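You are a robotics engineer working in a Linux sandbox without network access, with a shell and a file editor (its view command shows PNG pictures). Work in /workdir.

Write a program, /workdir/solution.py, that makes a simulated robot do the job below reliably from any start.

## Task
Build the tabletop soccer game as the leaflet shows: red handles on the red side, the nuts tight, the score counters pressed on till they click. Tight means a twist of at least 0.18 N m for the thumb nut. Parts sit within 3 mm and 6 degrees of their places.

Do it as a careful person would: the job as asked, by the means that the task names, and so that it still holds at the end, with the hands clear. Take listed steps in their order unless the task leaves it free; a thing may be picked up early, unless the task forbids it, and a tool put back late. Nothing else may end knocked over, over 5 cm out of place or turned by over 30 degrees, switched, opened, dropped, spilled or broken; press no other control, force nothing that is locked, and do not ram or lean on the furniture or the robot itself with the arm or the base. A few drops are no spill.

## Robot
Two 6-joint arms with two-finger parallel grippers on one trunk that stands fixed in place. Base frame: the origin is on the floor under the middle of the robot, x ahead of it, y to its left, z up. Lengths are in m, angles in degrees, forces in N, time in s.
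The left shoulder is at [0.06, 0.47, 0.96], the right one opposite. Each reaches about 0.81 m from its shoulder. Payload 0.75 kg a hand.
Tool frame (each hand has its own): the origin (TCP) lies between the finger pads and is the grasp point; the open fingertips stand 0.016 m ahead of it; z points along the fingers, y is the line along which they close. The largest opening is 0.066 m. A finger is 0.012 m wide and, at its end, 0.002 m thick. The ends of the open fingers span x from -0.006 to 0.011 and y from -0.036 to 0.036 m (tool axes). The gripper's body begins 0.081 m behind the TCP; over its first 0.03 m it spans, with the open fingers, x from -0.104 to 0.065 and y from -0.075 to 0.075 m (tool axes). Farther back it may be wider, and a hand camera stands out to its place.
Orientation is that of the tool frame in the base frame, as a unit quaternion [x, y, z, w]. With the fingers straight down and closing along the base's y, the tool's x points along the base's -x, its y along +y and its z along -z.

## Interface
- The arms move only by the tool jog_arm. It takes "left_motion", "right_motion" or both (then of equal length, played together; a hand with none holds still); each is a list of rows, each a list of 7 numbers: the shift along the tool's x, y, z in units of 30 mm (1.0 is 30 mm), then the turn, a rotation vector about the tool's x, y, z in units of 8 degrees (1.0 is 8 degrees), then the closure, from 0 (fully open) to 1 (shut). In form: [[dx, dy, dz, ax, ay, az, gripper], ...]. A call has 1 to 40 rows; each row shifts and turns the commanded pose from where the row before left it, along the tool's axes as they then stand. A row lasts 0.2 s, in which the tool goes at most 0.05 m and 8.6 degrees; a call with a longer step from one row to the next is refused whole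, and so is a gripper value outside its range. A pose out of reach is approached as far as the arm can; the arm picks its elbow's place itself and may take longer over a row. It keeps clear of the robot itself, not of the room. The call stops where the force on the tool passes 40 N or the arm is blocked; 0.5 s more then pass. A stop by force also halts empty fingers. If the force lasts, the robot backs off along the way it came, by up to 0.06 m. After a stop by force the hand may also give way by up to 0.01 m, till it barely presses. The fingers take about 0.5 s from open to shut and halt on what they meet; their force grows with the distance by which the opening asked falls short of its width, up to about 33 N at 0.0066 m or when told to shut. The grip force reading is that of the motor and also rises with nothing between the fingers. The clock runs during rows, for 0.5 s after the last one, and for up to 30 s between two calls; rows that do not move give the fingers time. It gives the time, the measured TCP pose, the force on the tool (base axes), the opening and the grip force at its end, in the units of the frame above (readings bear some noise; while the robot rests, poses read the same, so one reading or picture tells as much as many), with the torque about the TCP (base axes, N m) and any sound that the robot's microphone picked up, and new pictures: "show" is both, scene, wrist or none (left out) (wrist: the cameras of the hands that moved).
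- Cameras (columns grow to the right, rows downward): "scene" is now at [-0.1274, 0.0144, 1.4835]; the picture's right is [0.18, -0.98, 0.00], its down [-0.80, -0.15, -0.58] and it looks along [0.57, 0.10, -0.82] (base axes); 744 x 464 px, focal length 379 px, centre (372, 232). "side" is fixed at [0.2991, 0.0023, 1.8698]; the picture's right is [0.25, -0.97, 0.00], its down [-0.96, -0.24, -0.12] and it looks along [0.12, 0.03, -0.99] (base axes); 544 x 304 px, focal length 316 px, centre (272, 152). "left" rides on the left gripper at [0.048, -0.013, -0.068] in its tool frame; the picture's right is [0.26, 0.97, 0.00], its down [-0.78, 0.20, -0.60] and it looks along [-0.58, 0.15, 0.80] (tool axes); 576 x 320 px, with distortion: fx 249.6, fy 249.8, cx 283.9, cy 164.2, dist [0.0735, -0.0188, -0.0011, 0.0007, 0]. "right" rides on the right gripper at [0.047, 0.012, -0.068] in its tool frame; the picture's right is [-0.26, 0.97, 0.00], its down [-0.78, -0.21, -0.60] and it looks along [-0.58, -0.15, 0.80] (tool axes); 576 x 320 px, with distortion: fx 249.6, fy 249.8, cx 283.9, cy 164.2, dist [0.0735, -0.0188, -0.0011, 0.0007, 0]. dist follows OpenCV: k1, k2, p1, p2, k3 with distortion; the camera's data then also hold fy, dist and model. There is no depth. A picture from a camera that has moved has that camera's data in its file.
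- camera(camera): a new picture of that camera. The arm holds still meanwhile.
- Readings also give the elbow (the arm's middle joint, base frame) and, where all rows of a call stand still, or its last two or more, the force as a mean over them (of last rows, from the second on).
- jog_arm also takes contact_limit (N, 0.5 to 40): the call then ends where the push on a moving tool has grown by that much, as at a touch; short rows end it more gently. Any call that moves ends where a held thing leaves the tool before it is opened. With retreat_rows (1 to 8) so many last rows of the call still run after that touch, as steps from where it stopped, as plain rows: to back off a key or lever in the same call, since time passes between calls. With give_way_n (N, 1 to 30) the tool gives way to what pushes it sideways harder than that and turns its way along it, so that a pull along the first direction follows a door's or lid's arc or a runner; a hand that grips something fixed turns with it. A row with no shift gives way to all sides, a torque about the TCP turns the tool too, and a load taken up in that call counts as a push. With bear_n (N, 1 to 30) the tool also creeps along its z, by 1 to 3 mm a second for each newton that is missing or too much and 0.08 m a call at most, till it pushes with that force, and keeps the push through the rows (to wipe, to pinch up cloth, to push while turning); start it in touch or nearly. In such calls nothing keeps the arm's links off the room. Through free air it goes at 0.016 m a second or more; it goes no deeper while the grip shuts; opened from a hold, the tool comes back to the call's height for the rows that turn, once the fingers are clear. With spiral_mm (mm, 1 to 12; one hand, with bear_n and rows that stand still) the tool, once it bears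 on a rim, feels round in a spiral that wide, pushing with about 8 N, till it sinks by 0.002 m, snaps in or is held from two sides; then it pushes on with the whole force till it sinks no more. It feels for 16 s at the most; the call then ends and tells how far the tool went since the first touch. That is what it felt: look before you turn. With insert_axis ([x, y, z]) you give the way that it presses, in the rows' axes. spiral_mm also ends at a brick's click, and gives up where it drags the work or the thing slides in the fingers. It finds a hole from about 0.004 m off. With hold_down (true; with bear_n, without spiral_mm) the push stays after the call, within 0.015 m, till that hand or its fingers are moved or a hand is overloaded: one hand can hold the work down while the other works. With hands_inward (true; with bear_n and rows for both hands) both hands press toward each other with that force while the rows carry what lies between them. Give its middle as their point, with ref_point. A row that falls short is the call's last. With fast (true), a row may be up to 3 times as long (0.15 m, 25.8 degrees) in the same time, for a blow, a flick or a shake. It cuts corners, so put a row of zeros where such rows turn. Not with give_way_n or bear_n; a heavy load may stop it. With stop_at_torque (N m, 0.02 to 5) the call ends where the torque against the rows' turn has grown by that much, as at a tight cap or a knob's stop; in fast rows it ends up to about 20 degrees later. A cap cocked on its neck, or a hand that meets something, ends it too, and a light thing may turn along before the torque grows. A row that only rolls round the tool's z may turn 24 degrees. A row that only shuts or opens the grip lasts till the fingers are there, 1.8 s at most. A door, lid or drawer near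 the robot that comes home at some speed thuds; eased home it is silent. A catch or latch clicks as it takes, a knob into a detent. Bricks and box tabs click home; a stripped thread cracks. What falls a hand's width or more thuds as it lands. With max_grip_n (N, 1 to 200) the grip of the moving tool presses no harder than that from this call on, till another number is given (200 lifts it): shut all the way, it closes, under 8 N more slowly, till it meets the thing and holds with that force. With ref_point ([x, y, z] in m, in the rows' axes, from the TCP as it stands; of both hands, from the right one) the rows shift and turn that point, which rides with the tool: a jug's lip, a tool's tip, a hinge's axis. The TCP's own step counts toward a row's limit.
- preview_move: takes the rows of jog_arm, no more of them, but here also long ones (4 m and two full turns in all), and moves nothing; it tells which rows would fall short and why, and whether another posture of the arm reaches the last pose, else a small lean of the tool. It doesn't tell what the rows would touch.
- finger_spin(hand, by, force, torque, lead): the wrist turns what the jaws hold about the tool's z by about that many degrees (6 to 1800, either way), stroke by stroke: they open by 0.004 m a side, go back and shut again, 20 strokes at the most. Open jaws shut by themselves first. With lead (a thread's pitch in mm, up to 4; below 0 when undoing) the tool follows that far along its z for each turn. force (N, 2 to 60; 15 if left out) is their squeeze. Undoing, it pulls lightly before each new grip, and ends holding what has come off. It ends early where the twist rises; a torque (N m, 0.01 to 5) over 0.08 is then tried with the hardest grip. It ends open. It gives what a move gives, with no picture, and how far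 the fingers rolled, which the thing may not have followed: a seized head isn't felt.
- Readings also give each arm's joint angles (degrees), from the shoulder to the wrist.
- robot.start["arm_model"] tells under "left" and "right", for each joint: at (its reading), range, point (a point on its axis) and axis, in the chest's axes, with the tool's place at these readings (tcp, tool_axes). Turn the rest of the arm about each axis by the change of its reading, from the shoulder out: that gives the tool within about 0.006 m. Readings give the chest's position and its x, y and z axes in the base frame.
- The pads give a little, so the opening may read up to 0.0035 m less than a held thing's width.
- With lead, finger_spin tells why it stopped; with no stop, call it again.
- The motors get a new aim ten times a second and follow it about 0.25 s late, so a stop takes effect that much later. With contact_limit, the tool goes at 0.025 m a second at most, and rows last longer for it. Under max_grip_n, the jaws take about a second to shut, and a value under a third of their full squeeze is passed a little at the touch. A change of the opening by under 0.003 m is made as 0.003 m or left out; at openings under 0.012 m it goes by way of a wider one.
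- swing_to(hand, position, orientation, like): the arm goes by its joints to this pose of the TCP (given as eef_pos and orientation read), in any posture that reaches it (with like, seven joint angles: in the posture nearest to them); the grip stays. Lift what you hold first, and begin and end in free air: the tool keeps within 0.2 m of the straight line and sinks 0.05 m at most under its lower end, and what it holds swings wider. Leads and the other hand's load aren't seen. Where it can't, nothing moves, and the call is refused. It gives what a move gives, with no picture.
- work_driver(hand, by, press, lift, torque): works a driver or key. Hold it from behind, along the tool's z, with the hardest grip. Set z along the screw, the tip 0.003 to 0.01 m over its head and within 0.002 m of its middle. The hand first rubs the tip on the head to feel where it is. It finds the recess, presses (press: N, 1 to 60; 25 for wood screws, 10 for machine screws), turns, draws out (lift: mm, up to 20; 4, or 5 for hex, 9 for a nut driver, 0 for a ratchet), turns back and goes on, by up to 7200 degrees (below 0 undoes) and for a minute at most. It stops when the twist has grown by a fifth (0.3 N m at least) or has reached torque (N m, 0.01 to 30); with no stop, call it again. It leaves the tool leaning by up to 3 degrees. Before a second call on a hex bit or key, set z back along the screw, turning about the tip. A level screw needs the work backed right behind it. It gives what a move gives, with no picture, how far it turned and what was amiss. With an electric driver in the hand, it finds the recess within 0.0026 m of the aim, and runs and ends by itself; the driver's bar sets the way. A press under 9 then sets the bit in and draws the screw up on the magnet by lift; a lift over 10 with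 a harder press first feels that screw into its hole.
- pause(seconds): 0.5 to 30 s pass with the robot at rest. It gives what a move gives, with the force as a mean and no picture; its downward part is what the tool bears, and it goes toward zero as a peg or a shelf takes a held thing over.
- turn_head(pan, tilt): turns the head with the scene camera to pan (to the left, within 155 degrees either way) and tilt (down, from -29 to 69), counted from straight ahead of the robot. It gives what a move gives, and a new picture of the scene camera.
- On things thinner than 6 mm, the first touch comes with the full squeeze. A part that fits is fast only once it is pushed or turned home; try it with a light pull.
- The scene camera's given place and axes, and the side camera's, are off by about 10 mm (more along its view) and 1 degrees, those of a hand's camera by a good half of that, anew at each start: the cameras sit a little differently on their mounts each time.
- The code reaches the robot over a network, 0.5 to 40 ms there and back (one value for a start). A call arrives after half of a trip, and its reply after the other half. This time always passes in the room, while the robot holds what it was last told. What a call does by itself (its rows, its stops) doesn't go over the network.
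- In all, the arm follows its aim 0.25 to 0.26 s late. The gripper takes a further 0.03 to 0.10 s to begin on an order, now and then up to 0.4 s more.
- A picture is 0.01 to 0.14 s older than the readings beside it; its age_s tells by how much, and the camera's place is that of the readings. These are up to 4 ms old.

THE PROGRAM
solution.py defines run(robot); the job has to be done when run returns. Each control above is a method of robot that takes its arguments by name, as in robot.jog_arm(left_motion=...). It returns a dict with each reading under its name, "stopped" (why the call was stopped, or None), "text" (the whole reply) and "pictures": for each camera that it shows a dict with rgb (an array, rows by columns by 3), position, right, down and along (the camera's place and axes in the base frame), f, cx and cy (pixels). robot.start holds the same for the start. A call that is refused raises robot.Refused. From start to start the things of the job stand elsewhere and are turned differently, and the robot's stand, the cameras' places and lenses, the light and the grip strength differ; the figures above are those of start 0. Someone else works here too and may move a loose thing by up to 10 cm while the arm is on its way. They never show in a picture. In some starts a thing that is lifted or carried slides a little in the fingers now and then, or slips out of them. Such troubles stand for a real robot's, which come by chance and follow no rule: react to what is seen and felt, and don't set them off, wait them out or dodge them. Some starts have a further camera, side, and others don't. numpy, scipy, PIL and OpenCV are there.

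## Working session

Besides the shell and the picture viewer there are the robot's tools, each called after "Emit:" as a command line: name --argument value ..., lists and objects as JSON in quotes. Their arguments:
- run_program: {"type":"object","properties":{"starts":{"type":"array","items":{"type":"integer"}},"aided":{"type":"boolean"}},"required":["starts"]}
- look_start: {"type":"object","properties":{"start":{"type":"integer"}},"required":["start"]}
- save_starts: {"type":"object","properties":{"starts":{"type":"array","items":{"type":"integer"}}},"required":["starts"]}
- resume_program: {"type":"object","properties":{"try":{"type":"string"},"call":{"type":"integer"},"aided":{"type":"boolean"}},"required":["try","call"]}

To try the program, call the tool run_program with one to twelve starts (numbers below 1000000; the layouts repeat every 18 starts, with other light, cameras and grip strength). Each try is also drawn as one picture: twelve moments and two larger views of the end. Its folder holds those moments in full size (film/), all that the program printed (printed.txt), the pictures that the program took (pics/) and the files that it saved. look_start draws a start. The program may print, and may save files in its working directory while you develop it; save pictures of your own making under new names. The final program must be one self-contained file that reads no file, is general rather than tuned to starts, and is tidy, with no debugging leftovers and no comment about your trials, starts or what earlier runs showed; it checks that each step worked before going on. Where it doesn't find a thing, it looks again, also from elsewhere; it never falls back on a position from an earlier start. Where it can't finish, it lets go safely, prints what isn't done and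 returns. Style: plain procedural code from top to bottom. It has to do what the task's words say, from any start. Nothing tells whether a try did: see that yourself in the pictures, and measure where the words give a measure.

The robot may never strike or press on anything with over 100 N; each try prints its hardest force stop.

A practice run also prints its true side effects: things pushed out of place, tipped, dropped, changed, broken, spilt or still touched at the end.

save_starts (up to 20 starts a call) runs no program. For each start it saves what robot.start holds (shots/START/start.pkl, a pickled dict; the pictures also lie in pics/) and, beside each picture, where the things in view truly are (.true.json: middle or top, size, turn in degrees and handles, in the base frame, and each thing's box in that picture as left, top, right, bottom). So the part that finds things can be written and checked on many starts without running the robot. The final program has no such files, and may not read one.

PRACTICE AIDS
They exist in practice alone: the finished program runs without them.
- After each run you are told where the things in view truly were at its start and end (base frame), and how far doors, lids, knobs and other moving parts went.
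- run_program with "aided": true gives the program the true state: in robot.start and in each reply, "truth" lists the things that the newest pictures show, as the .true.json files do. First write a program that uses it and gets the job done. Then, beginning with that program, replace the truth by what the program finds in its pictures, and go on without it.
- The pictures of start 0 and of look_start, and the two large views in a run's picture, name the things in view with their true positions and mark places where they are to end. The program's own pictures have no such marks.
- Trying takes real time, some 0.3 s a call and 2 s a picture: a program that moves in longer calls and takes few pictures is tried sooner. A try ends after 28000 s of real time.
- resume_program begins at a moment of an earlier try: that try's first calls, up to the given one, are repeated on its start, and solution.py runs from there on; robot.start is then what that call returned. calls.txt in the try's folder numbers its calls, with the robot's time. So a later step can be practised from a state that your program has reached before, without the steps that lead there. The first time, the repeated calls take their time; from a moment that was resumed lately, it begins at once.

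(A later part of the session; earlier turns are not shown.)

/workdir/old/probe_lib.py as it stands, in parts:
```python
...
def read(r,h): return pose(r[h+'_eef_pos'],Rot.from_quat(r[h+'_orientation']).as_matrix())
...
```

Emit:
run_program --starts '[163,164,166,167,168,170,171,173,175,177,179,180]'

```text
start 163: the program ran to its end; ended at 3803 s after 2519 calls; force stops 0; side effects: none; picture: runs/051_start163/film.png
truly, at the start (base frame, m): soccer game box middle [0.482, 0.033, 0.784], turned -90.0 degrees; red keeper rod middle [0.457, 0.32, 0.787], turned -86.0 degrees; blue striker rod middle [0.406, 0.467, 0.775], turned 96.0 degrees; red striker rod middle [0.46, 0.265, 0.787], turned -86.0 degrees; blue keeper rod middle [0.453, 0.372, 0.787], turned -86.0 degrees; red goal middle [0.606, -0.265, 0.783], turned 170.0 degrees; top rail middle [0.465, -0.353, 0.762], turned 177.0 degrees; blue goal middle [0.468, -0.272, 0.783], turned 22.0 degrees; top rail middle [0.485, -0.402, 0.762], turned 0.0 degrees; red score counter middle [0.333, -0.161, 0.753], turned 90.0 degrees; thumb nut middle [0.383, -0.281, 0.755], turned 178.0 degrees; thumb nut middle [0.56, -0.197, 0.755], turned -90.0 degrees; blue score counter middle [0.311, -0.283, 0.754], turned -157.0 degrees; thumb nut middle [0.39, -0.198, 0.755], turned -8.0 degrees; thumb nut middle [0.652, -0.117, 0.747], turned 164.0 degrees; soccer parts board middle [0.485, -0.3, 0.748], turned -90.0 degrees
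truly, at the end (base frame, m): soccer game box middle [0.366, 0.015, 0.784], turned -91.0 degrees; red keeper rod middle [0.348, 0.113, 0.785], turned -91.0 degrees; blue striker rod middle [0.388, 0.05, 0.785], turned 89.0 degrees; red striker rod middle [0.345, -0.014, 0.785], turned -91.0 degrees; blue keeper rod middle [0.385, -0.078, 0.785], turned 89.0 degrees; red goal middle [0.368, 0.159, 0.785], turned -91.0 degrees; top rail middle [0.448, 0.015, 0.814], turned -91.0 degrees; blue goal middle [0.365, -0.128, 0.785], turned 89.0 degrees; top rail middle [0.286, 0.018, 0.814], turned 89.0 degrees; red score counter middle [0.368, 0.159, 0.828], turned -90.0 degrees; thumb nut middle [0.445, -0.111, 0.827], turned -120.0 degrees; thumb nut middle [0.287, 0.142, 0.827], turned 16.0 degrees; blue score counter middle [0.365, -0.128, 0.828], turned -90.0 degrees; thumb nut middle [0.283, -0.108, 0.827], turned -110.0 degrees; thumb nut middle [0.448, 0.139, 0.827], turned 143.0 degrees; rod rack middle [0.459, 0.345, 0.772], turned -86.0 degrees
blue striker rod: the arm was stopped: stopped in row 7 (left hand): the held thing left the tool; the commanded pose is now the measured one
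blue striker rod: the fingers don't get down beside it
blue striker rod: the fingers don't get down beside it
The game is built.

start 164: the program ran to its end; ended at 1645 s after 794 calls; force stops 0; side effects: none; picture: runs/051_start164/film.png
truly, at the start (base frame, m): soccer game box middle [0.459, 0.1, 0.784], turned -169.0 degrees; red keeper rod middle [0.507, 0.398, 0.787], turned -78.0 degrees; blue striker rod middle [0.398, 0.567, 0.748], turned 86.0 degrees; red striker rod middle [0.518, 0.344, 0.787], turned -78.0 degrees; blue keeper rod middle [0.496, 0.449, 0.787], turned -78.0 degrees; red goal middle [0.646, -0.217, 0.783], turned -179.0 degrees; top rail middle [0.625, -0.295, 0.757], turned 173.0 degrees; blue goal middle [0.557, -0.154, 0.783], turned 176.0 degrees; top rail middle [0.496, -0.38, 0.757], turned 12.0 degrees; red score counter middle [0.406, -0.156, 0.756], turned 83.0 degrees; thumb nut middle [0.641, -0.123, 0.755], turned -101.0 degrees; thumb nut middle [0.372, -0.216, 0.755], turned -134.0 degrees; blue score counter middle [0.386, -0.262, 0.756], turned -45.0 degrees; thumb nut middle [0.366, -0.31, 0.755], turned -101.0 degrees; thumb nut middle [0.328, -0.112, 0.751], turned 6.0 degrees; soccer parts board middle [0.485, -0.25, 0.748], turned -90.0 degrees
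truly, at the end (base frame, m): soccer game box middle [0.396, 0.075, 0.784], turned -99.0 degrees; red keeper rod middle [0.507, 0.398, 0.787], turned -78.0 degrees; blue striker rod middle [0.398, 0.567, 0.748], turned 86.0 degrees; red striker rod middle [0.518, 0.344, 0.787], turned -78.0 degrees; blue keeper rod middle [0.496, 0.449, 0.787], turned -78.0 degrees; red goal middle [0.686, -0.211, 0.759], turned -31.0 degrees; top rail middle [0.625, -0.295, 0.757], turned 173.0 degrees; blue goal middle [0.373, -0.067, 0.786], turned 81.0 degrees; top rail middle [0.496, -0.38, 0.757], turned 12.0 degrees; red score counter middle [0.406, -0.156, 0.756], turned 114.0 degrees; thumb nut middle [0.641, -0.123, 0.755], turned -101.0 degrees; thumb nut middle [0.372, -0.216, 0.755], turned -134.0 degrees; blue score counter middle [0.386, -0.262, 0.756], turned -72.0 degrees; thumb nut middle [0.366, -0.31, 0.755], turned -101.0 degrees; thumb nut middle [0.328, -0.112, 0.751], turned 6.0 degrees; rod rack middle [0.505, 0.424, 0.772], turned -78.0 degrees
blue goal: the fingers don't get down beside it
red goal: the fingers haven't closed on it
red goal: no grasp reaches it
red goal: no grasp reaches it
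red goal: no grasp reaches it
red goal: no grasp reaches it
red goal: no grasp reaches it
red goal: no grasp reaches it
red goal: no grasp reaches it
red goal: no grasp reaches it
red goal: no grasp reaches it
red goal: no grasp reaches it
red goal: no grasp reaches it
red goal: no grasp reaches it
red goal: no grasp reaches it
red goal: no grasp reaches it
red goal: no grasp reaches it
red goal: no grasp reaches it
red goal: no grasp reaches it
red goal: no grasp reaches it
red goal: no grasp reaches it
red goal: no grasp reaches it
red goal: no grasp reaches it
red goal: no grasp reaches it
red goal: no grasp reaches it
Not fitted: red goal, red keeper rod, blue keeper rod, red striker rod, blue striker rod, rail 1, rail 2, nut 1, nut 2, nut 3, nut 4, red counter, blue counter

start 166: the program ran to its end; ended at 3501 s after 2404 calls; force stops 0; side effects: none; picture: runs/051_start166/film.png
truly, at the start (base frame, m): soccer game box middle [0.525, 0.04, 0.784], turned -86.0 degrees; red keeper rod middle [0.469, 0.348, 0.787], turned -81.0 degrees; blue striker rod middle [0.452, 0.454, 0.787], turned -81.0 degrees; red striker rod middle [0.478, 0.294, 0.787], turned -81.0 degrees; blue keeper rod middle [0.461, 0.399, 0.787], turned -81.0 degrees; red goal middle [0.622, -0.265, 0.783], turned -59.0 degrees; top rail middle [0.48, -0.343, 0.762], turned 0.0 degrees; blue goal middle [0.492, -0.291, 0.783], turned -78.0 degrees; top rail middle [0.48, -0.397, 0.762], turned 0.0 degrees; red score counter middle [0.362, -0.169, 0.756], turned 27.0 degrees; thumb nut middle [0.613, -0.176, 0.755], turned 83.0 degrees; thumb nut middle [0.55, -0.174, 0.755], turned 85.0 degrees; blue score counter middle [0.361, -0.266, 0.762], turned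 -90.0 degrees; thumb nut middle [0.496, -0.192, 0.755], turned -90.0 degrees; thumb nut middle [0.436, -0.191, 0.755], turned -90.0 degrees; soccer parts board middle [0.48, -0.295, 0.748], turned -90.0 degrees
truly, at the end (base frame, m): soccer game box middle [0.37, 0.017, 0.784], turned -90.0 degrees; red keeper rod middle [0.351, 0.114, 0.785], turned -90.0 degrees; blue striker rod middle [0.39, 0.047, 0.785], turned 90.0 degrees; red striker rod middle [0.349, -0.013, 0.785], turned -90.0 degrees; blue keeper rod middle [0.392, -0.08, 0.785], turned 90.0 degrees; red goal middle [0.37, 0.161, 0.785], turned -90.0 degrees; top rail middle [0.289, 0.017, 0.814], turned 90.0 degrees; blue goal middle [0.37, -0.126, 0.785], turned 90.0 degrees; top rail middle [0.451, 0.018, 0.814], turned -90.0 degrees; red score counter middle [0.37, 0.161, 0.828], turned -90.0 degrees; thumb nut middle [0.451, 0.142, 0.827], turned -1.0 degrees; thumb nut middle [0.289, 0.142, 0.827], turned 84.0 degrees; blue score counter middle [0.37, -0.126, 0.828], turned 91.0 degrees; thumb nut middle [0.289, -0.108, 0.827], turned -166.0 degrees; thumb nut middle [0.451, -0.108, 0.827], turned -10.0 degrees; rod rack middle [0.468, 0.375, 0.772], turned -81.0 degrees
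red counter: the arm was stopped: stopped in row 8 (right hand): the held thing left the tool; the commanded pose is now the measured one
The game is built.

start 167: the program ran to its end; ended at 3416 s after 2321 calls; force stops 0; side effects: none; picture: runs/051_start167/film.png
truly, at the start (base frame, m): soccer game box middle [0.45, 0.147, 0.784], turned -85.0 degrees; red keeper rod middle [0.402, 0.43, 0.787], turned -88.0 degrees; blue striker rod middle [0.399, 0.537, 0.787], turned -88.0 degrees; red striker rod middle [0.404, 0.375, 0.787], turned -88.0 degrees; blue keeper rod middle [0.4, 0.482, 0.787], turned -88.0 degrees; red goal middle [0.618, -0.179, 0.781], turned 84.0 degrees; top rail middle [0.435, -0.248, 0.762], turned 0.0 degrees; blue goal middle [0.429, -0.174, 0.783], turned -90.0 degrees; top rail middle [0.526, -0.323, 0.761], turned 165.0 degrees; red score counter middle [0.402, -0.213, 0.756], turned 66.0 degrees; thumb nut middle [0.586, -0.073, 0.755], turned 92.0 degrees; thumb nut middle [0.59, -0.124, 0.755], turned 159.0 degrees; blue score counter middle [0.298, -0.14, 0.756], turned -84.0 degrees; thumb nut middle [0.445, -0.127, 0.755], turned 2.0 degrees; thumb nut middle [0.52, -0.074, 0.755], turned 55.0 degrees; soccer parts board middle [0.435, -0.2, 0.748], turned -90.0 degrees
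truly, at the end (base frame, m): soccer game box middle [0.364, 0.149, 0.784], turned -91.0 degrees; red keeper rod middle [0.346, 0.242, 0.785], turned -91.0 degrees; blue striker rod middle [0.384, 0.179, 0.785], turned 89.0 degrees; red striker rod middle [0.343, 0.119, 0.785], turned -91.0 degrees; blue keeper rod middle [0.381, 0.055, 0.785], turned 89.0 degrees; red goal middle [0.368, 0.292, 0.785], turned -91.0 degrees; top rail middle [0.445, 0.148, 0.814], turned 88.0 degrees; blue goal middle [0.361, 0.005, 0.785], turned 89.0 degrees; top rail middle [0.284, 0.151, 0.814], turned -91.0 degrees; red score counter middle [0.368, 0.292, 0.828], turned -92.0 degrees; thumb nut middle [0.448, 0.272, 0.827], turned -42.0 degrees; thumb nut middle [0.286, 0.275, 0.827], turned 86.0 degrees; blue score counter middle [0.361, 0.005, 0.828], turned 89.0 degrees; thumb nut middle [0.281, 0.025, 0.827], turned 75.0 degrees; thumb nut middle [0.443, 0.022, 0.827], turned 58.0 degrees; rod rack middle [0.405, 0.457, 0.772], turned -88.0 degrees
The game is built.

start 168: the program ran to its end; ended at 3552 s after 2458 calls; force stops 0; side effects: none; picture: runs/051_start168/film.png
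truly, at the start (base frame, m): soccer game box middle [0.474, 0.193, 0.784], turned -85.0 degrees; red keeper rod middle [0.516, 0.497, 0.787], turned -85.0 degrees; blue striker rod middle [0.507, 0.603, 0.787], turned -85.0 degrees; red striker rod middle [0.521, 0.442, 0.787], turned -85.0 degrees; blue keeper rod middle [0.512, 0.548, 0.787], turned -85.0 degrees; red goal middle [0.602, -0.115, 0.783], turned 124.0 degrees; top rail middle [0.485, -0.198, 0.762], turned 0.0 degrees; blue goal middle [0.411, -0.136, 0.783], turned -97.0 degrees; top rail middle [0.513, -0.297, 0.75], turned 3.0 degrees; red score counter middle [0.338, -0.062, 0.756], turned 177.0 degrees; thumb nut middle [0.63, -0.024, 0.755], turned 171.0 degrees; thumb nut middle [0.658, -0.194, 0.751], turned 57.0 degrees; blue score counter middle [0.317, -0.126, 0.755], turned 161.0 degrees; thumb nut middle [0.5, -0.047, 0.755], turned -90.0 degrees; thumb nut middle [0.443, -0.072, 0.755], turned 56.0 degrees; rod rack middle [0.517, 0.523, 0.772], turned -85.0 degrees
truly, at the end (base frame, m): soccer game box middle [0.372, 0.208, 0.784], turned -91.0 degrees; red keeper rod middle [0.355, 0.305, 0.785], turned -91.0 degrees; blue striker rod middle [0.392, 0.238, 0.785], turned 88.0 degrees; red striker rod middle [0.352, 0.178, 0.785], turned -91.0 degrees; blue keeper rod middle [0.39, 0.111, 0.785], turned 89.0 degrees; red goal middle [0.376, 0.352, 0.785], turned -92.0 degrees; top rail middle [0.291, 0.211, 0.814], turned 89.0 degrees; blue goal middle [0.369, 0.063, 0.785], turned 89.0 degrees; top rail middle [0.452, 0.206, 0.814], turned 89.0 degrees; red score counter middle [0.376, 0.352, 0.828], turned 88.0 degrees; thumb nut middle [0.293, 0.335, 0.827], turned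 -172.0 degrees; thumb nut middle [0.45, 0.081, 0.827], turned -46.0 degrees; blue score counter middle [0.369, 0.063, 0.828], turned -91.0 degrees; thumb nut middle [0.455, 0.331, 0.827], turned 100.0 degrees; thumb nut middle [0.288, 0.085, 0.827], turned 117.0 degrees; rod rack middle [0.517, 0.523, 0.772], turned -85.0 degrees
The game is built.

start 170: the program ran to its end; ended at 3185 s after 2183 calls; force stops 0; side effects: none; picture: runs/051_start170/film.png
truly, at the start (base frame, m): soccer game box middle [0.482, 0.022, 0.784], turned 154.0 degrees; red keeper rod middle [0.488, 0.336, 0.787], turned -91.0 degrees; blue striker rod middle [0.491, 0.442, 0.787], turned -91.0 degrees; red striker rod middle [0.487, 0.281, 0.787], turned -91.0 degrees; blue keeper rod middle [0.489, 0.387, 0.787], turned -91.0 degrees; red goal middle [0.593, -0.274, 0.783], turned -90.0 degrees; top rail middle [0.485, -0.348, 0.762], turned 0.0 degrees; blue goal middle [0.486, -0.267, 0.783], turned -171.0 degrees; top rail middle [0.515, -0.411, 0.762], turned 176.0 degrees; red score counter middle [0.365, -0.2, 0.762], turned -90.0 degrees; thumb nut middle [0.62, -0.197, 0.755], turned -90.0 degrees; thumb nut middle [0.311, -0.251, 0.749], turned -27.0 degrees; blue score counter middle [0.397, -0.237, 0.756], turned 80.0 degrees; thumb nut middle [0.448, -0.178, 0.755], turned 114.0 degrees; thumb nut middle [0.566, -0.225, 0.755], turned -18.0 degrees; rod rack middle [0.492, 0.361, 0.772], turned -91.0 degrees
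truly, at the end (base frame, m): soccer game box middle [0.376, 0.023, 0.784], turned 88.0 degrees; red keeper rod middle [0.393, -0.07, 0.785], turned 88.0 degrees; blue striker rod middle [0.353, -0.006, 0.785], turned -92.0 degrees; red striker rod middle [0.397, 0.053, 0.785], turned 88.0 degrees; blue keeper rod middle [0.358, 0.121, 0.785], turned -92.0 degrees; red goal middle [0.371, -0.121, 0.785], turned 88.0 degrees; top rail middle [0.457, 0.021, 0.814], turned 88.0 degrees; blue goal middle [0.381, 0.167, 0.785], turned -92.0 degrees; top rail middle [0.296, 0.027, 0.814], turned -92.0 degrees; red score counter middle [0.371, -0.121, 0.828], turned -92.0 degrees; thumb nut middle [0.461, 0.145, 0.827], turned -155.0 degrees; thumb nut middle [0.291, -0.099, 0.827], turned 12.0 degrees; blue score counter middle [0.381, 0.167, 0.828], turned -92.0 degrees; thumb nut middle [0.452, -0.104, 0.827], turned -177.0 degrees; thumb nut middle [0.299, 0.151, 0.827], turned 50.0 degrees; rod rack middle [0.492, 0.361, 0.772], turned -91.0 degrees
blue goal: it isn't where it was
The game is built.

start 171: the program ran to its end; ended at 4543 s after 3097 calls; force stops 0; side effects: none; picture: runs/051_start171/film.png
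truly, at the start (base frame, m): soccer game box middle [0.515, 0.13, 0.784], turned -96.0 degrees; red keeper rod middle [0.559, 0.434, 0.787], turned -81.0 degrees; blue striker rod middle [0.543, 0.539, 0.787], turned -81.0 degrees; red striker rod middle [0.567, 0.379, 0.787], turned -81.0 degrees; blue keeper rod middle [0.551, 0.485, 0.787], turned -81.0 degrees; red goal middle [0.66, -0.176, 0.783], turned 83.0 degrees; top rail middle [0.535, -0.248, 0.762], turned 0.0 degrees; blue goal middle [0.529, -0.174, 0.783], turned -90.0 degrees; top rail middle [0.553, -0.338, 0.757], turned 15.0 degrees; red score counter middle [0.364, -0.113, 0.754], turned 169.0 degrees; thumb nut middle [0.658, -0.076, 0.755], turned 40.0 degrees; thumb nut middle [0.61, -0.097, 0.755], turned -90.0 degrees; blue score counter middle [0.432, -0.146, 0.756], turned 43.0 degrees; thumb nut middle [0.55, -0.097, 0.755], turned -90.0 degrees; thumb nut middle [0.494, -0.086, 0.755], turned 5.0 degrees; soccer parts board middle [0.535, -0.2, 0.748], turned -90.0 degrees
truly, at the end (base frame, m): soccer game box middle [0.428, 0.137, 0.784], turned -90.0 degrees; red keeper rod middle [0.408, 0.23, 0.785], turned -91.0 degrees; blue striker rod middle [0.45, 0.171, 0.785], turned 90.0 degrees; red striker rod middle [0.408, 0.108, 0.785], turned -90.0 degrees; blue keeper rod middle [0.449, 0.04, 0.785], turned 89.0 degrees; red goal middle [0.43, 0.281, 0.785], turned -90.0 degrees; top rail middle [0.347, 0.138, 0.814], turned 90.0 degrees; blue goal middle [0.428, -0.006, 0.785], turned 90.0 degrees; top rail middle [0.51, 0.138, 0.814], turned 90.0 degrees; red score counter middle [0.43, 0.281, 0.828], turned -91.0 degrees; thumb nut middle [0.51, 0.262, 0.827], turned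 -25.0 degrees; thumb nut middle [0.348, 0.263, 0.827], turned -89.0 degrees; blue score counter middle [0.428, -0.006, 0.828], turned -90.0 degrees; thumb nut middle [0.508, 0.012, 0.827], turned -84.0 degrees; thumb nut middle [0.346, 0.013, 0.827], turned -11.0 degrees; rod rack middle [0.558, 0.46, 0.772], turned -81.0 degrees
blue striker rod: the arm was stopped: stopped in row 8 (left hand): the held thing left the tool; the commanded pose is now the measured one
nut 4: the fingers haven't closed on it
blue counter: it isn't where it was
The game is built.

start 173: the program ran to its end; ended at 3454 s after 2418 calls; force stops 0; side effects: none; picture: runs/051_start173/film.png
truly, at the start (base frame, m): soccer game box middle [0.469, 0.032, 0.784], turned -176.0 degrees; red keeper rod middle [0.512, 0.32, 0.787], turned -91.0 degrees; blue striker rod middle [0.513, 0.427, 0.787], turned -91.0 degrees; red striker rod middle [0.511, 0.265, 0.787], turned -91.0 degrees; blue keeper rod middle [0.512, 0.372, 0.787], turned -91.0 degrees; red goal middle [0.592, -0.268, 0.783], turned -89.0 degrees; top rail middle [0.595, -0.338, 0.76], turned 177.0 degrees; blue goal middle [0.478, -0.27, 0.783], turned -89.0 degrees; top rail middle [0.437, -0.419, 0.76], turned -9.0 degrees; red score counter middle [0.376, -0.167, 0.756], turned 109.0 degrees; thumb nut middle [0.618, -0.191, 0.755], turned -89.0 degrees; thumb nut middle [0.311, -0.188, 0.752], turned 81.0 degrees; blue score counter middle [0.363, -0.257, 0.756], turned -35.0 degrees; thumb nut middle [0.498, -0.193, 0.755], turned -89.0 degrees; thumb nut middle [0.56, -0.212, 0.755], turned 161.0 degrees; rod rack middle [0.515, 0.346, 0.772], turned -91.0 degrees
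truly, at the end (base frame, m): soccer game box middle [0.366, 0.021, 0.784], turned -91.0 degrees; red keeper rod middle [0.347, 0.118, 0.785], turned -91.0 degrees; blue striker rod middle [0.387, 0.051, 0.785], turned 89.0 degrees; red striker rod middle [0.344, -0.013, 0.785], turned -91.0 degrees; blue keeper rod middle [0.384, -0.076, 0.785], turned 89.0 degrees; red goal middle [0.369, 0.165, 0.785], turned -91.0 degrees; top rail middle [0.286, 0.022, 0.814], turned -91.0 degrees; blue goal middle [0.363, -0.122, 0.785], turned 89.0 degrees; top rail middle [0.446, 0.02, 0.814], turned 89.0 degrees; red score counter middle [0.369, 0.165, 0.828], turned -91.0 degrees; thumb nut middle [0.287, 0.147, 0.827], turned -70.0 degrees; thumb nut middle [0.449, 0.145, 0.827], turned -100.0 degrees; blue score counter middle [0.363, -0.122, 0.828], turned -91.0 degrees; thumb nut middle [0.283, -0.103, 0.827], turned -64.0 degrees; thumb nut middle [0.445, -0.105, 0.827], turned -105.0 degrees; rod rack middle [0.515, 0.346, 0.772], turned -91.0 degrees
The game is built.

start 175: the program ran to its end; ended at 3555 s after 2396 calls; force stops 0; side effects: none; picture: runs/051_start175/film.png
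truly, at the start (base frame, m): soccer game box middle [0.533, 0.122, 0.784], turned -145.0 degrees; red keeper rod middle [0.498, 0.4, 0.787], turned -90.0 degrees; blue striker rod middle [0.498, 0.507, 0.787], turned -90.0 degrees; red striker rod middle [0.498, 0.345, 0.787], turned -90.0 degrees; blue keeper rod middle [0.498, 0.452, 0.787], turned -90.0 degrees; red goal middle [0.645, -0.207, 0.783], turned 35.0 degrees; top rail middle [0.472, -0.292, 0.762], turned -1.0 degrees; blue goal middle [0.529, -0.224, 0.783], turned -90.0 degrees; top rail middle [0.556, -0.357, 0.762], turned 4.0 degrees; red score counter middle [0.366, -0.145, 0.755], turned 163.0 degrees; thumb nut middle [0.693, -0.113, 0.752], turned 27.0 degrees; thumb nut middle [0.536, -0.155, 0.755], turned -14.0 degrees; blue score counter middle [0.415, -0.222, 0.762], turned -90.0 degrees; thumb nut middle [0.434, -0.185, 0.755], turned 7.0 degrees; thumb nut middle [0.641, -0.311, 0.755], turned 92.0 degrees; soccer parts board middle [0.535, -0.25, 0.748], turned -90.0 degrees
truly, at the end (base frame, m): soccer game box middle [0.436, 0.078, 0.784], turned -100.0 degrees; red keeper rod middle [0.433, 0.177, 0.785], turned -100.0 degrees; blue striker rod middle [0.461, 0.108, 0.785], turned 80.0 degrees; red striker rod middle [0.411, 0.05, 0.785], turned -100.0 degrees; blue keeper rod middle [0.44, -0.02, 0.785], turned 80.0 degrees; red goal middle [0.463, 0.22, 0.785], turned -100.0 degrees; top rail middle [0.357, 0.093, 0.814], turned 80.0 degrees; blue goal middle [0.412, -0.064, 0.785], turned 80.0 degrees; top rail middle [0.515, 0.065, 0.814], turned 80.0 degrees; red score counter middle [0.463, 0.22, 0.828], turned -101.0 degrees; thumb nut middle [0.538, 0.187,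 0.827], turned -178.0 degrees; thumb nut middle [0.494, -0.059, 0.827], turned -18.0 degrees; blue score counter middle [0.412, -0.064, 0.828], turned 80.0 degrees; thumb nut middle [0.335, -0.03, 0.827], turned -8.0 degrees; thumb nut middle [0.379, 0.216, 0.827], turned 138.0 degrees; rod rack middle [0.501, 0.426, 0.772], turned -90.0 degrees
nut 2: it isn't where it was
The game is built.

start 177: the program ran to its end; ended at 3661 s after 2477 calls; force stops 0; side effects: none; picture: runs/051_start177/film.png
truly, at the start (base frame, m): soccer game box middle [0.487, -0.002, 0.784], turned -168.0 degrees; red keeper rod middle [0.469, 0.339, 0.787], turned -99.0 degrees; blue striker rod middle [0.486, 0.444, 0.787], turned -99.0 degrees; red striker rod middle [0.415, 0.252, 0.753], turned 85.0 degrees; blue keeper rod middle [0.477, 0.39, 0.787], turned -99.0 degrees; red goal middle [0.621, -0.299, 0.783], turned -82.0 degrees; top rail middle [0.485, -0.348, 0.762], turned 0.0 degrees; blue goal middle [0.485, -0.266, 0.783], turned 43.0 degrees; top rail middle [0.485, -0.402, 0.762], turned 0.0 degrees; red score counter middle [0.317, -0.238, 0.755], turned -160.0 degrees; thumb nut middle [0.641, -0.203, 0.755], turned 36.0 degrees; thumb nut middle [0.56, -0.197, 0.755], turned -90.0 degrees; blue score counter middle [0.374, -0.307, 0.756], turned 101.0 degrees; thumb nut middle [0.384, -0.176, 0.755], turned -166.0 degrees; thumb nut middle [0.404, -0.23, 0.755], turned 3.0 degrees; soccer parts board middle [0.485, -0.3, 0.748], turned -90.0 degrees
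truly, at the end (base frame, m): soccer game box middle [0.385, 0.027, 0.784], turned -99.0 degrees; red keeper rod middle [0.38, 0.126, 0.785], turned -99.0 degrees; blue striker rod middle [0.408, 0.054, 0.785], turned 81.0 degrees; red striker rod middle [0.361, -0.003, 0.785], turned -99.0 degrees; blue keeper rod middle [0.392, -0.072, 0.785], turned 81.0 degrees; red goal middle [0.408, 0.169, 0.785], turned -99.0 degrees; top rail middle [0.465, 0.016, 0.814], turned 81.0 degrees; blue goal middle [0.364, -0.114, 0.785], turned 81.0 degrees; top rail middle [0.306, 0.041, 0.814], turned 81.0 degrees; red score counter middle [0.408, 0.169, 0.828], turned -100.0 degrees; thumb nut middle [0.484, 0.139, 0.827], turned 137.0 degrees; thumb nut middle [0.324, 0.163, 0.827], turned 122.0 degrees; blue score counter middle [0.364, -0.114, 0.828], turned -99.0 degrees; thumb nut middle [0.286, -0.084, 0.827], turned 47.0 degrees; thumb nut middle [0.446, -0.108, 0.827], turned -156.0 degrees; rod rack middle [0.477, 0.364, 0.772], turned -99.0 degrees
rail 1: the fingers haven't closed on it
blue counter: it isn't where it was
The game is built.

start 179: the program ran to its end; ended at 3619 s after 2482 calls; force stops 0; side effects: none; picture: runs/051_start179/film.png
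truly, at the start (base frame, m): soccer game box middle [0.557, 0.076, 0.784], turned -91.0 degrees; red keeper rod middle [0.524, 0.379, 0.787], turned -98.0 degrees; blue striker rod middle [0.539, 0.484, 0.787], turned -98.0 degrees; red striker rod middle [0.517, 0.324, 0.787], turned -98.0 degrees; blue keeper rod middle [0.532, 0.43, 0.787], turned -98.0 degrees; red goal middle [0.614, -0.216, 0.783], turned -5.0 degrees; top rail middle [0.539, -0.298, 0.762], turned 2.0 degrees; blue goal middle [0.531, -0.224, 0.783], turned -88.0 degrees; top rail middle [0.585, -0.365, 0.762], turned 6.0 degrees; red score counter middle [0.417, -0.118, 0.754], turned 114.0 degrees; thumb nut middle [0.681, -0.25, 0.755], turned -132.0 degrees; thumb nut middle [0.678, -0.108, 0.752], turned 97.0 degrees; blue score counter middle [0.377, -0.258, 0.756], turned -177.0 degrees; thumb nut middle [0.698, -0.165, 0.755], turned -18.0 degrees; thumb nut middle [0.586, -0.141, 0.755], turned -4.0 degrees; soccer parts board middle [0.538, -0.25, 0.748], turned -88.0 degrees
truly, at the end (base frame, m): soccer game box middle [0.453, 0.101, 0.784], turned -109.0 degrees; red keeper rod middle [0.466, 0.199, 0.785], turned -109.0 degrees; blue striker rod middle [0.481, 0.123, 0.785], turned 70.0 degrees; red striker rod middle [0.425, 0.079, 0.785], turned -109.0 degrees; blue keeper rod middle [0.44, 0.003, 0.785], turned 71.0 degrees; red goal middle [0.501, 0.236, 0.785], turned -109.0 degrees; top rail middle [0.377, 0.128, 0.814], turned 71.0 degrees; blue goal middle [0.406, -0.035, 0.785], turned 71.0 degrees; top rail middle [0.529, 0.075, 0.814], turned 71.0 degrees; red score counter middle [0.501, 0.236, 0.828], turned -110.0 degrees; thumb nut middle [0.488, -0.044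, 0.827], turned -89.0 degrees; thumb nut middle [0.571, 0.192, 0.827], turned 40.0 degrees; blue score counter middle [0.406, -0.035, 0.828], turned -109.0 degrees; thumb nut middle [0.418, 0.246, 0.827], turned -44.0 degrees; thumb nut middle [0.335, 0.01, 0.827], turned -24.0 degrees; rod rack middle [0.531, 0.404, 0.772], turned -98.0 degrees
box: the fingers don't get down beside it
box: the fingers don't get down beside it
red striker rod: the arm was stopped: stopped in row 5 (left hand): the held thing left the tool; the commanded pose is now the measured one
The game is built.

start 180: the program ran to its end; ended at 4057 s after 2787 calls; force stops 0; side effects: none; picture: runs/051_start180/film.png
truly, at the start (base frame, m): soccer game box middle [0.532, 0.03, 0.784], turned 1.0 degrees; red keeper rod middle [0.502, 0.374, 0.787], turned -88.0 degrees; blue striker rod middle [0.499, 0.48, 0.787], turned -88.0 degrees; red striker rod middle [0.503, 0.318, 0.787], turned -88.0 degrees; blue keeper rod middle [0.501, 0.425, 0.787], turned -88.0 degrees; red goal middle [0.631, -0.212, 0.783], turned 84.0 degrees; top rail middle [0.532, -0.301, 0.762], turned 1.0 degrees; blue goal middle [0.525, -0.227, 0.783], turned -89.0 degrees; top rail middle [0.533, -0.355, 0.762], turned 1.0 degrees; red score counter middle [0.359, -0.136, 0.753], turned -179.0 degrees; thumb nut middle [0.605, -0.149, 0.755], turned -89.0 degrees; blue score counter middle [0.411, -0.125, 0.756], turned 127.0 degrees; thumb nut middle [0.545, -0.15, 0.755], turned -89.0 degrees; thumb nut middle [0.478, -0.13, 0.755], turned 53.0 degrees; rod rack middle [0.505, 0.399, 0.772], turned -88.0 degrees
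truly, at the end (base frame, m): soccer game box middle [0.418, 0.06, 0.784], turned 89.0 degrees; red keeper rod middle [0.435, -0.037, 0.785], turned 89.0 degrees; blue striker rod middle [0.397, 0.03, 0.785], turned -91.0 degrees; red striker rod middle [0.437, 0.093, 0.785], turned 89.0 degrees; blue keeper rod middle [0.399, 0.157, 0.785], turned -90.0 degrees; red goal middle [0.416, -0.084, 0.785], turned 90.0 degrees; top rail middle [0.337, 0.062, 0.814], turned 89.0 degrees; blue goal middle [0.42, 0.204, 0.785], turned -91.0 degrees; top rail middle [0.498, 0.059, 0.814], turned 89.0 degrees; red score counter middle [0.416, -0.084, 0.828], turned 89.0 degrees; thumb nut middle [0.338, 0.186, 0.827], turned -92.0 degrees; thumb nut middle [0.5, 0.184, 0.827], turned 148.0 degrees; blue score counter middle [0.42, 0.204, 0.828], turned -91.0 degrees; thumb nut middle [0.497, -0.066, 0.827], turned -76.0 degrees; thumb nut middle [0.335, -0.064, 0.827], turned 163.0 degrees; rod rack middle [0.505, 0.399, 0.772], turned -88.0 degrees
The game is built.
```

```bash
cd /workdir && cmp solution.py old/final_051.py && cmp solution.py runs/051_start180/solution.py && echo "solution.py = the file of run 051"
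python - <<'E'
import numpy as np, cv2, glob, os
# true end poses from the run's reply: box, red keeper, blue striker, red striker, blue keeper, red goal, blue goal, 2 rails, red counter, blue counter, 4 nuts (x, y mm, yaw)
E={163:"366 15 -91;348 113 -91;388 50 89;345 -14 -91;385 -78 89;368 159 -91;365 -128 89;448 15 -91;286 18 89;368 159 -90;365 -128 -90;445 -111;287 142;283 -108;448 139",
166:"370 17 -90;351 114 -90;390 47 90;349 -13 -90;392 -80 90;370 161 -90;370 -126 90;289 17 90;451 18 -90;370 161 -90;370 -126 91;451 142;289 142;289 -108;451 -108",
167:"364 149 -91;346 242 -91;384 179 89;343 119 -91;381 55 89;368 292 -91;361 5 89;445 148 88;284 151 -91;368 292 -92;361 5 89;448 272;286 275;281 25;443 22",
168:"372 208 -91;355 305 -91;392 238 88;352 178 -91;390 111 89;376 352 -92;369 63 89;291 211 89;452 206 89;376 352 88;369 63 -91;293 335;450 81;455 331;288 85",
170:"376 23 88;393 -70 88;353 -6 -92;397 53 88;358 121 -92;371 -121 88;381 167 -92;457 21 88;296 27 -92;371 -121 -92;381 167 -92;461 145;291 -99;452 -104;299 151",
171:"428 137 -90;408 230 -91;450 171 90;408 108 -90;449 40 89;430 281 -90;428 -6 90;347 138 90;510 138 90;430 281 -91;428 -6 -90;510 262;348 263;508 12;346 13",
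173:"366 21 -91;347 118 -91;387 51 89;344 -13 -91;384 -76 89;369 165 -91;363 -122 89;286 22 -91;446 20 89;369 165 -91;363 -122 -91;287 147;449 145;283 -103;445 -105",
175:"436 78 -100;433 177 -100;461 108 80;411 50 -100;440 -20 80;463 220 -100;412 -64 80;357 93 80;515 65 80;463 220 -101;412 -64 80;538 187;494 -59;335 -30;379 216",
177:"385 27 -99;380 126 -99;408 54 81;361 -3 -99;392 -72 81;408 169 -99;364 -114 81;465 16 81;306 41 81;408 169 -100;364 -114 -99;484 139;324 163;286 -84;446 -108",
179:"453 101 -109;466 199 -109;481 123 70;425 79 -109;440 3 71;501 236 -109;406 -35 71;377 128 71;529 75 71;501 236 -110;406 -35 -109;488 -44;571 192;418 246;335 10",
180:"418 60 89;435 -37 89;397 30 -91;437 93 89;399 157 -90;416 -84 90;420 204 -91;337 62 89;498 59 89;416 -84 89;420 204 -91;338 186;500 184;497 -66;335 -64"}
for s,t in E.items():
    P=[np.array(p.split(),float) for p in t.split(';')]; b=P[0]; g=P[6][:2]-P[5][:2]; a=np.arctan2(g[1],g[0])
    R=np.array([[np.cos(a),np.sin(a)],[-np.sin(a),np.cos(a)]]); Q=np.array([R@(p[:2]-b[:2]) for p in P[1:]])
    want=np.array([[-95,-20.5],[-32,20.5],[32,-20.5],[95,20.5],[-144,0],[144,0],[0,81*np.sign(Q[6,1])],[0,81*np.sign(Q[7,1])],[-144,0],[144,0]]+[[125*np.sign(q[0]),81*np.sign(q[1])] for q in Q[10:]])
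    d=np.linalg.norm(Q-want,axis=1); ang=max(abs((p[2]-b[2]+90)%180-90) for p in P[1:11])
    print(s,'rods %.1f others %.1f mm, turn %.0f deg'%(d[:4].max(),d[4:].max(),ang),'rods (along,across box):',(Q-want)[:4].round(1).tolist())
ims=[]
for d in sorted(glob.glob('runs/051_start*')):
    im=cv2.imread(sorted(glob.glob(d+'/film/*.png'))[-1]); im=cv2.resize(im[110:310,170:490],(520,325),interpolation=cv2.INTER_CUBIC)
    cv2.putText(im,d[-3:],(5,22),0,.8,(0,255,0),2); ims.append(im)
cv2.imwrite('v/v.png',np.vstack([np.hstack(ims[i:i+3]) for i in range(0,12,3)]))
fs=sorted(glob.glob('runs/051_start164/pics/*.png'),key=lambda f:int(os.path.basename(f).split('_')[0])); print([os.path.basename(f)[:-4] for f in fs])
E
```

```text
solution.py = the file of run 051
163 rods 3.4 others 2.4 mm, turn 1 deg rods (along,across box): [[-2.8, 1.5], [-3.2, 1.1], [-2.8, -0.2], [-2.2, -0.5]]
166 rods 2.5 others 1.0 mm, turn 1 deg rods (along,across box): [[-2.0, 1.5], [2.0, -0.5], [-2.0, -0.5], [2.0, 1.5]]
167 rods 2.5 others 1.4 mm, turn 1 deg rods (along,across box): [[2.5, 0.2], [1.5, -1.2], [-1.5, 0.2], [-1.4, -1.2]]
168 rods 2.0 others 1.2 mm, turn 1 deg rods (along,across box): [[-1.6, 1.2], [1.5, -1.2], [-1.5, 1.2], [1.5, -0.2]]
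170 rods 2.7 others 1.5 mm, turn 0 deg rods (along,across box): [[2.6, 0.3], [2.2, 1.5], [-1.3, 0.6], [2.3, 0.9]]
171 rods 2.9 others 1.9 mm, turn 1 deg rods (along,across box): [[2.1, -0.1], [-2.2, 1.3], [-2.9, 0.7], [1.9, 1.2]]
173 rods 2.6 others 1.2 mm, turn 0 deg rods (along,across box): [[-1.6, -0.5], [1.6, -0.1], [2.5, -0.8], [1.6, -0.5]]
175 rods 2.3 others 1.6 mm, turn 1 deg rods (along,across box): [[-1.9, 0.0], [-1.9, -1.2], [-0.0, 0.8], [0.8, 0.8]]
177 rods 2.6 others 1.9 mm, turn 1 deg rods (along,across box): [[-2.1, 0.3], [1.8, -1.9], [1.3, 1.4], [1.7, 1.6]]
179 rods 2.4 others 1.0 mm, turn 1 deg rods (along,across box): [[-1.8, 0.3], [2.0, -1.4], [-2.0, 1.4], [1.8, -0.3]]
180 rods 2.8 others 1.0 mm, turn 1 deg rods (along,across box): [[-1.8, 2.2], [1.7, 0.1], [1.3, 2.0], [1.7, -0.2]]
['000_scene', '000_left', '000_right', '000_side', '008_scene', '009_scene', '013_left', '017_left', '021_left', '025_left', '029_left', '033_left', '037_left', '046_right', '050_right', '054_right', '057_right', '061_right', '066_right', '070_right', '074_scene', '079_right', '084_right', '089_right', '094_right', '099_right', '107_left', '111_left', '116_left', '123_right', '127_right', '132_right', '137_right', '141_right', '146_right', '149_scene', '153_right', '160_left', '170_left', '176_right', '228_right', '232_right', '237_right', '257_right', '261_right', '265_right', '277_right', '279_right', '291_right', '318_right', '322_right', '326_right', '347_right', '351_right', '356_right', '362_left', '377_right', '381_right', '393_right', '400_left', '414_right', '421_left', '436_right', '444_left', '459_right', '467_left', '482_right', '490_left', '505_right', '513_left', '528_right', '536_left', '551_right', '558_left', '574_right', '582_left', '599_right', '606_left',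 '622_right', '629_left', '644_right', '652_left', '667_right', '674_left', '690_right', '697_left', '712_right', '720_left', '735_right', '739_right', '751_right', '759_left', '774_right', '781_left', '797_right', '804_left', '819_right', '823_right', '835_right', '843_left']
```

View /workdir/v/v.png

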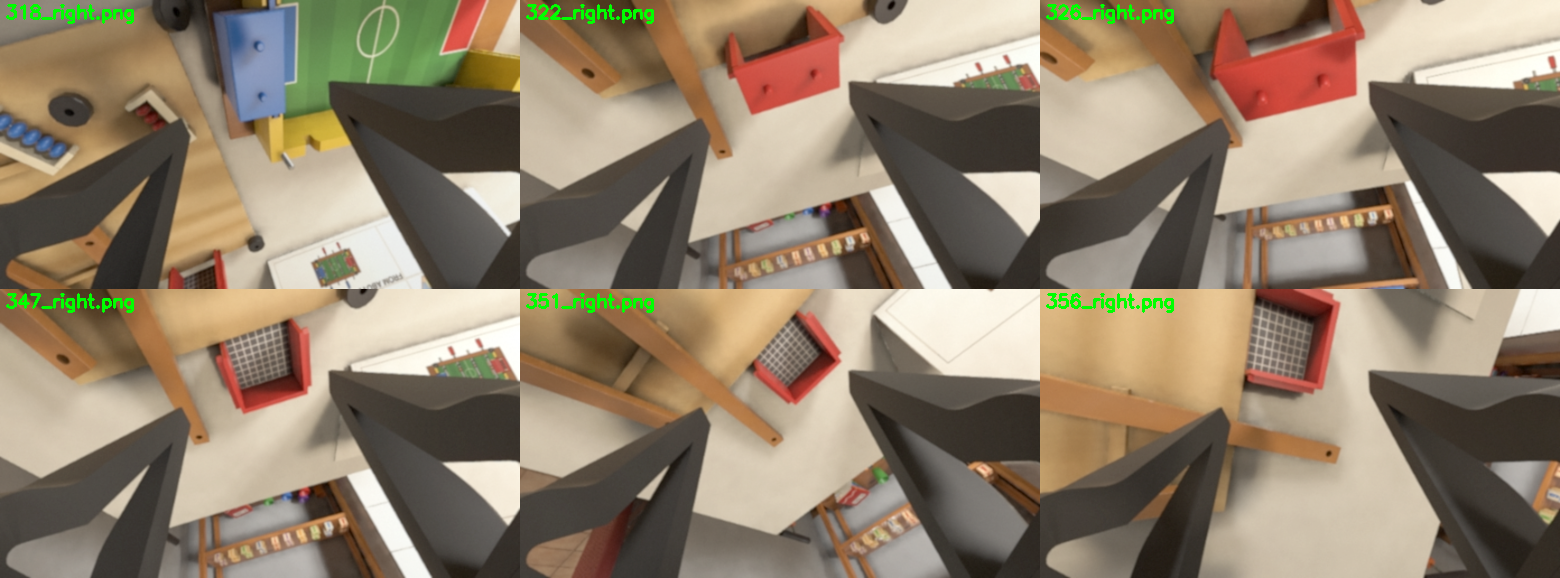

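View /workdir/runs/051_start164/film.png

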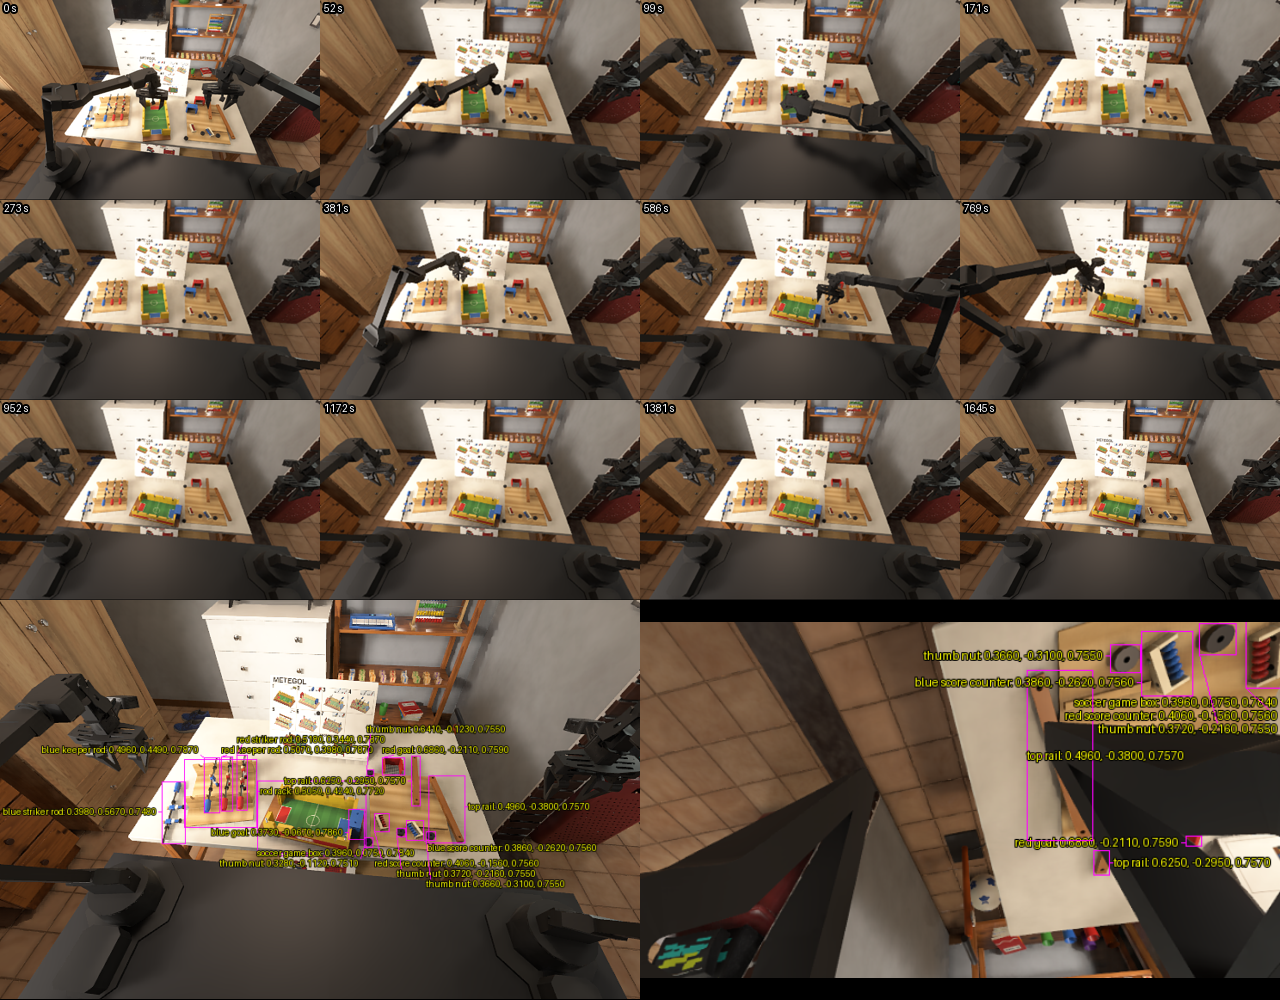

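```bash
cd /workdir && cmp solution.py old/final_051.py && echo "solution.py unchanged" && python - <<'E'
import numpy as np, cv2, glob, os
fixed=np.array([[366,15],[368,159],[365,-128],[445,-111],[287,142],[283,-108],[448,139]],float)
model=np.array([[0,0],[-144,0],[144,0],[125,81],[-125,-81],[125,-81],[-125,81]],float)
rods=np.array([[348,113],[388,50],[345,-14],[385,-78]],float); want=np.array([[-95,-20.5],[-32,20.5],[32,-20.5],[95,20.5]])
rnd=np.random.default_rng(0); out=[]
for k in range(2001):
    F=fixed+(k>0)*rnd.uniform(-.5,.5,fixed.shape); c=F.mean(0); U,_,V=np.linalg.svd((F-c).T@model); R=U@V
    out.append(np.linalg.norm((rods+(k>0)*rnd.uniform(-.5,.5,rods.shape)-c)@R-want,axis=1))
print('163 rods mm',out[0].round(1),'worst rod, 5-95% under rounding',np.percentile(np.max(out[1:],1),[5,95]).round(1))
ims=[]
for n in (318,322,326,347,351,356):
    f=glob.glob('runs/051_start164/pics/%d_*.png'%n)[0]; im=(255*(cv2.imread(f)/255.)**.75).astype(np.uint8); im=cv2.resize(im,(520,289))
    cv2.putText(im,os.path.basename(f),(5,18),0,.6,(0,255,0),2); ims.append(im)
cv2.imwrite('v/v.png',np.vstack([np.hstack(ims[i:i+3]) for i in (0,3)]))
E
```

```text
solution.py unchanged
163 rods mm [2.6 3.  2.3 1.9] worst rod, 5-95% under rounding [2.6 3.5]
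```

View /workdir/v/v.png

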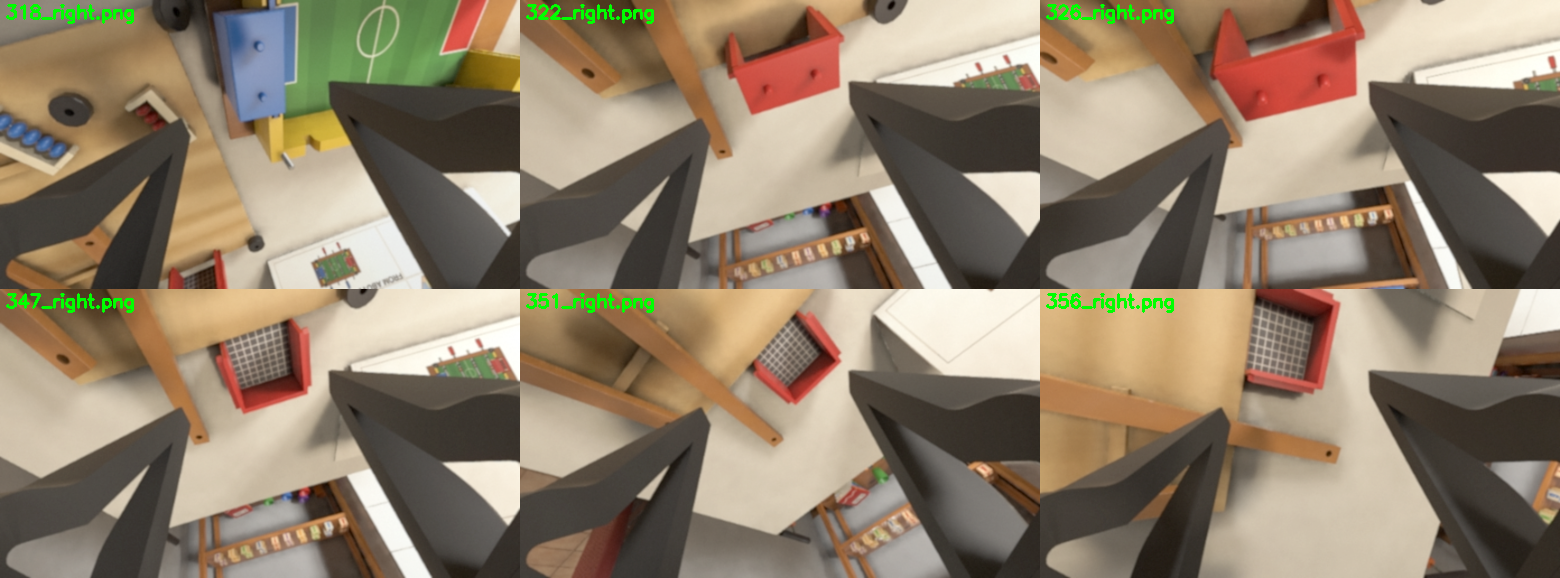

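```bash
cd /workdir && cmp solution.py old/final_051.py && echo identical && python3 -c "import ast;t=ast.parse(open('solution.py').read());print('parses; run defined:',any(isinstance(n,ast.FunctionDef) and n.name=='run' for n in t.body))" && wc -l solution.py && grep -nE "open\(|pickle|imread|np\.load|truth" solution.py | head
```

```text
identical
parses; run defined: True
2344 solution.py
```

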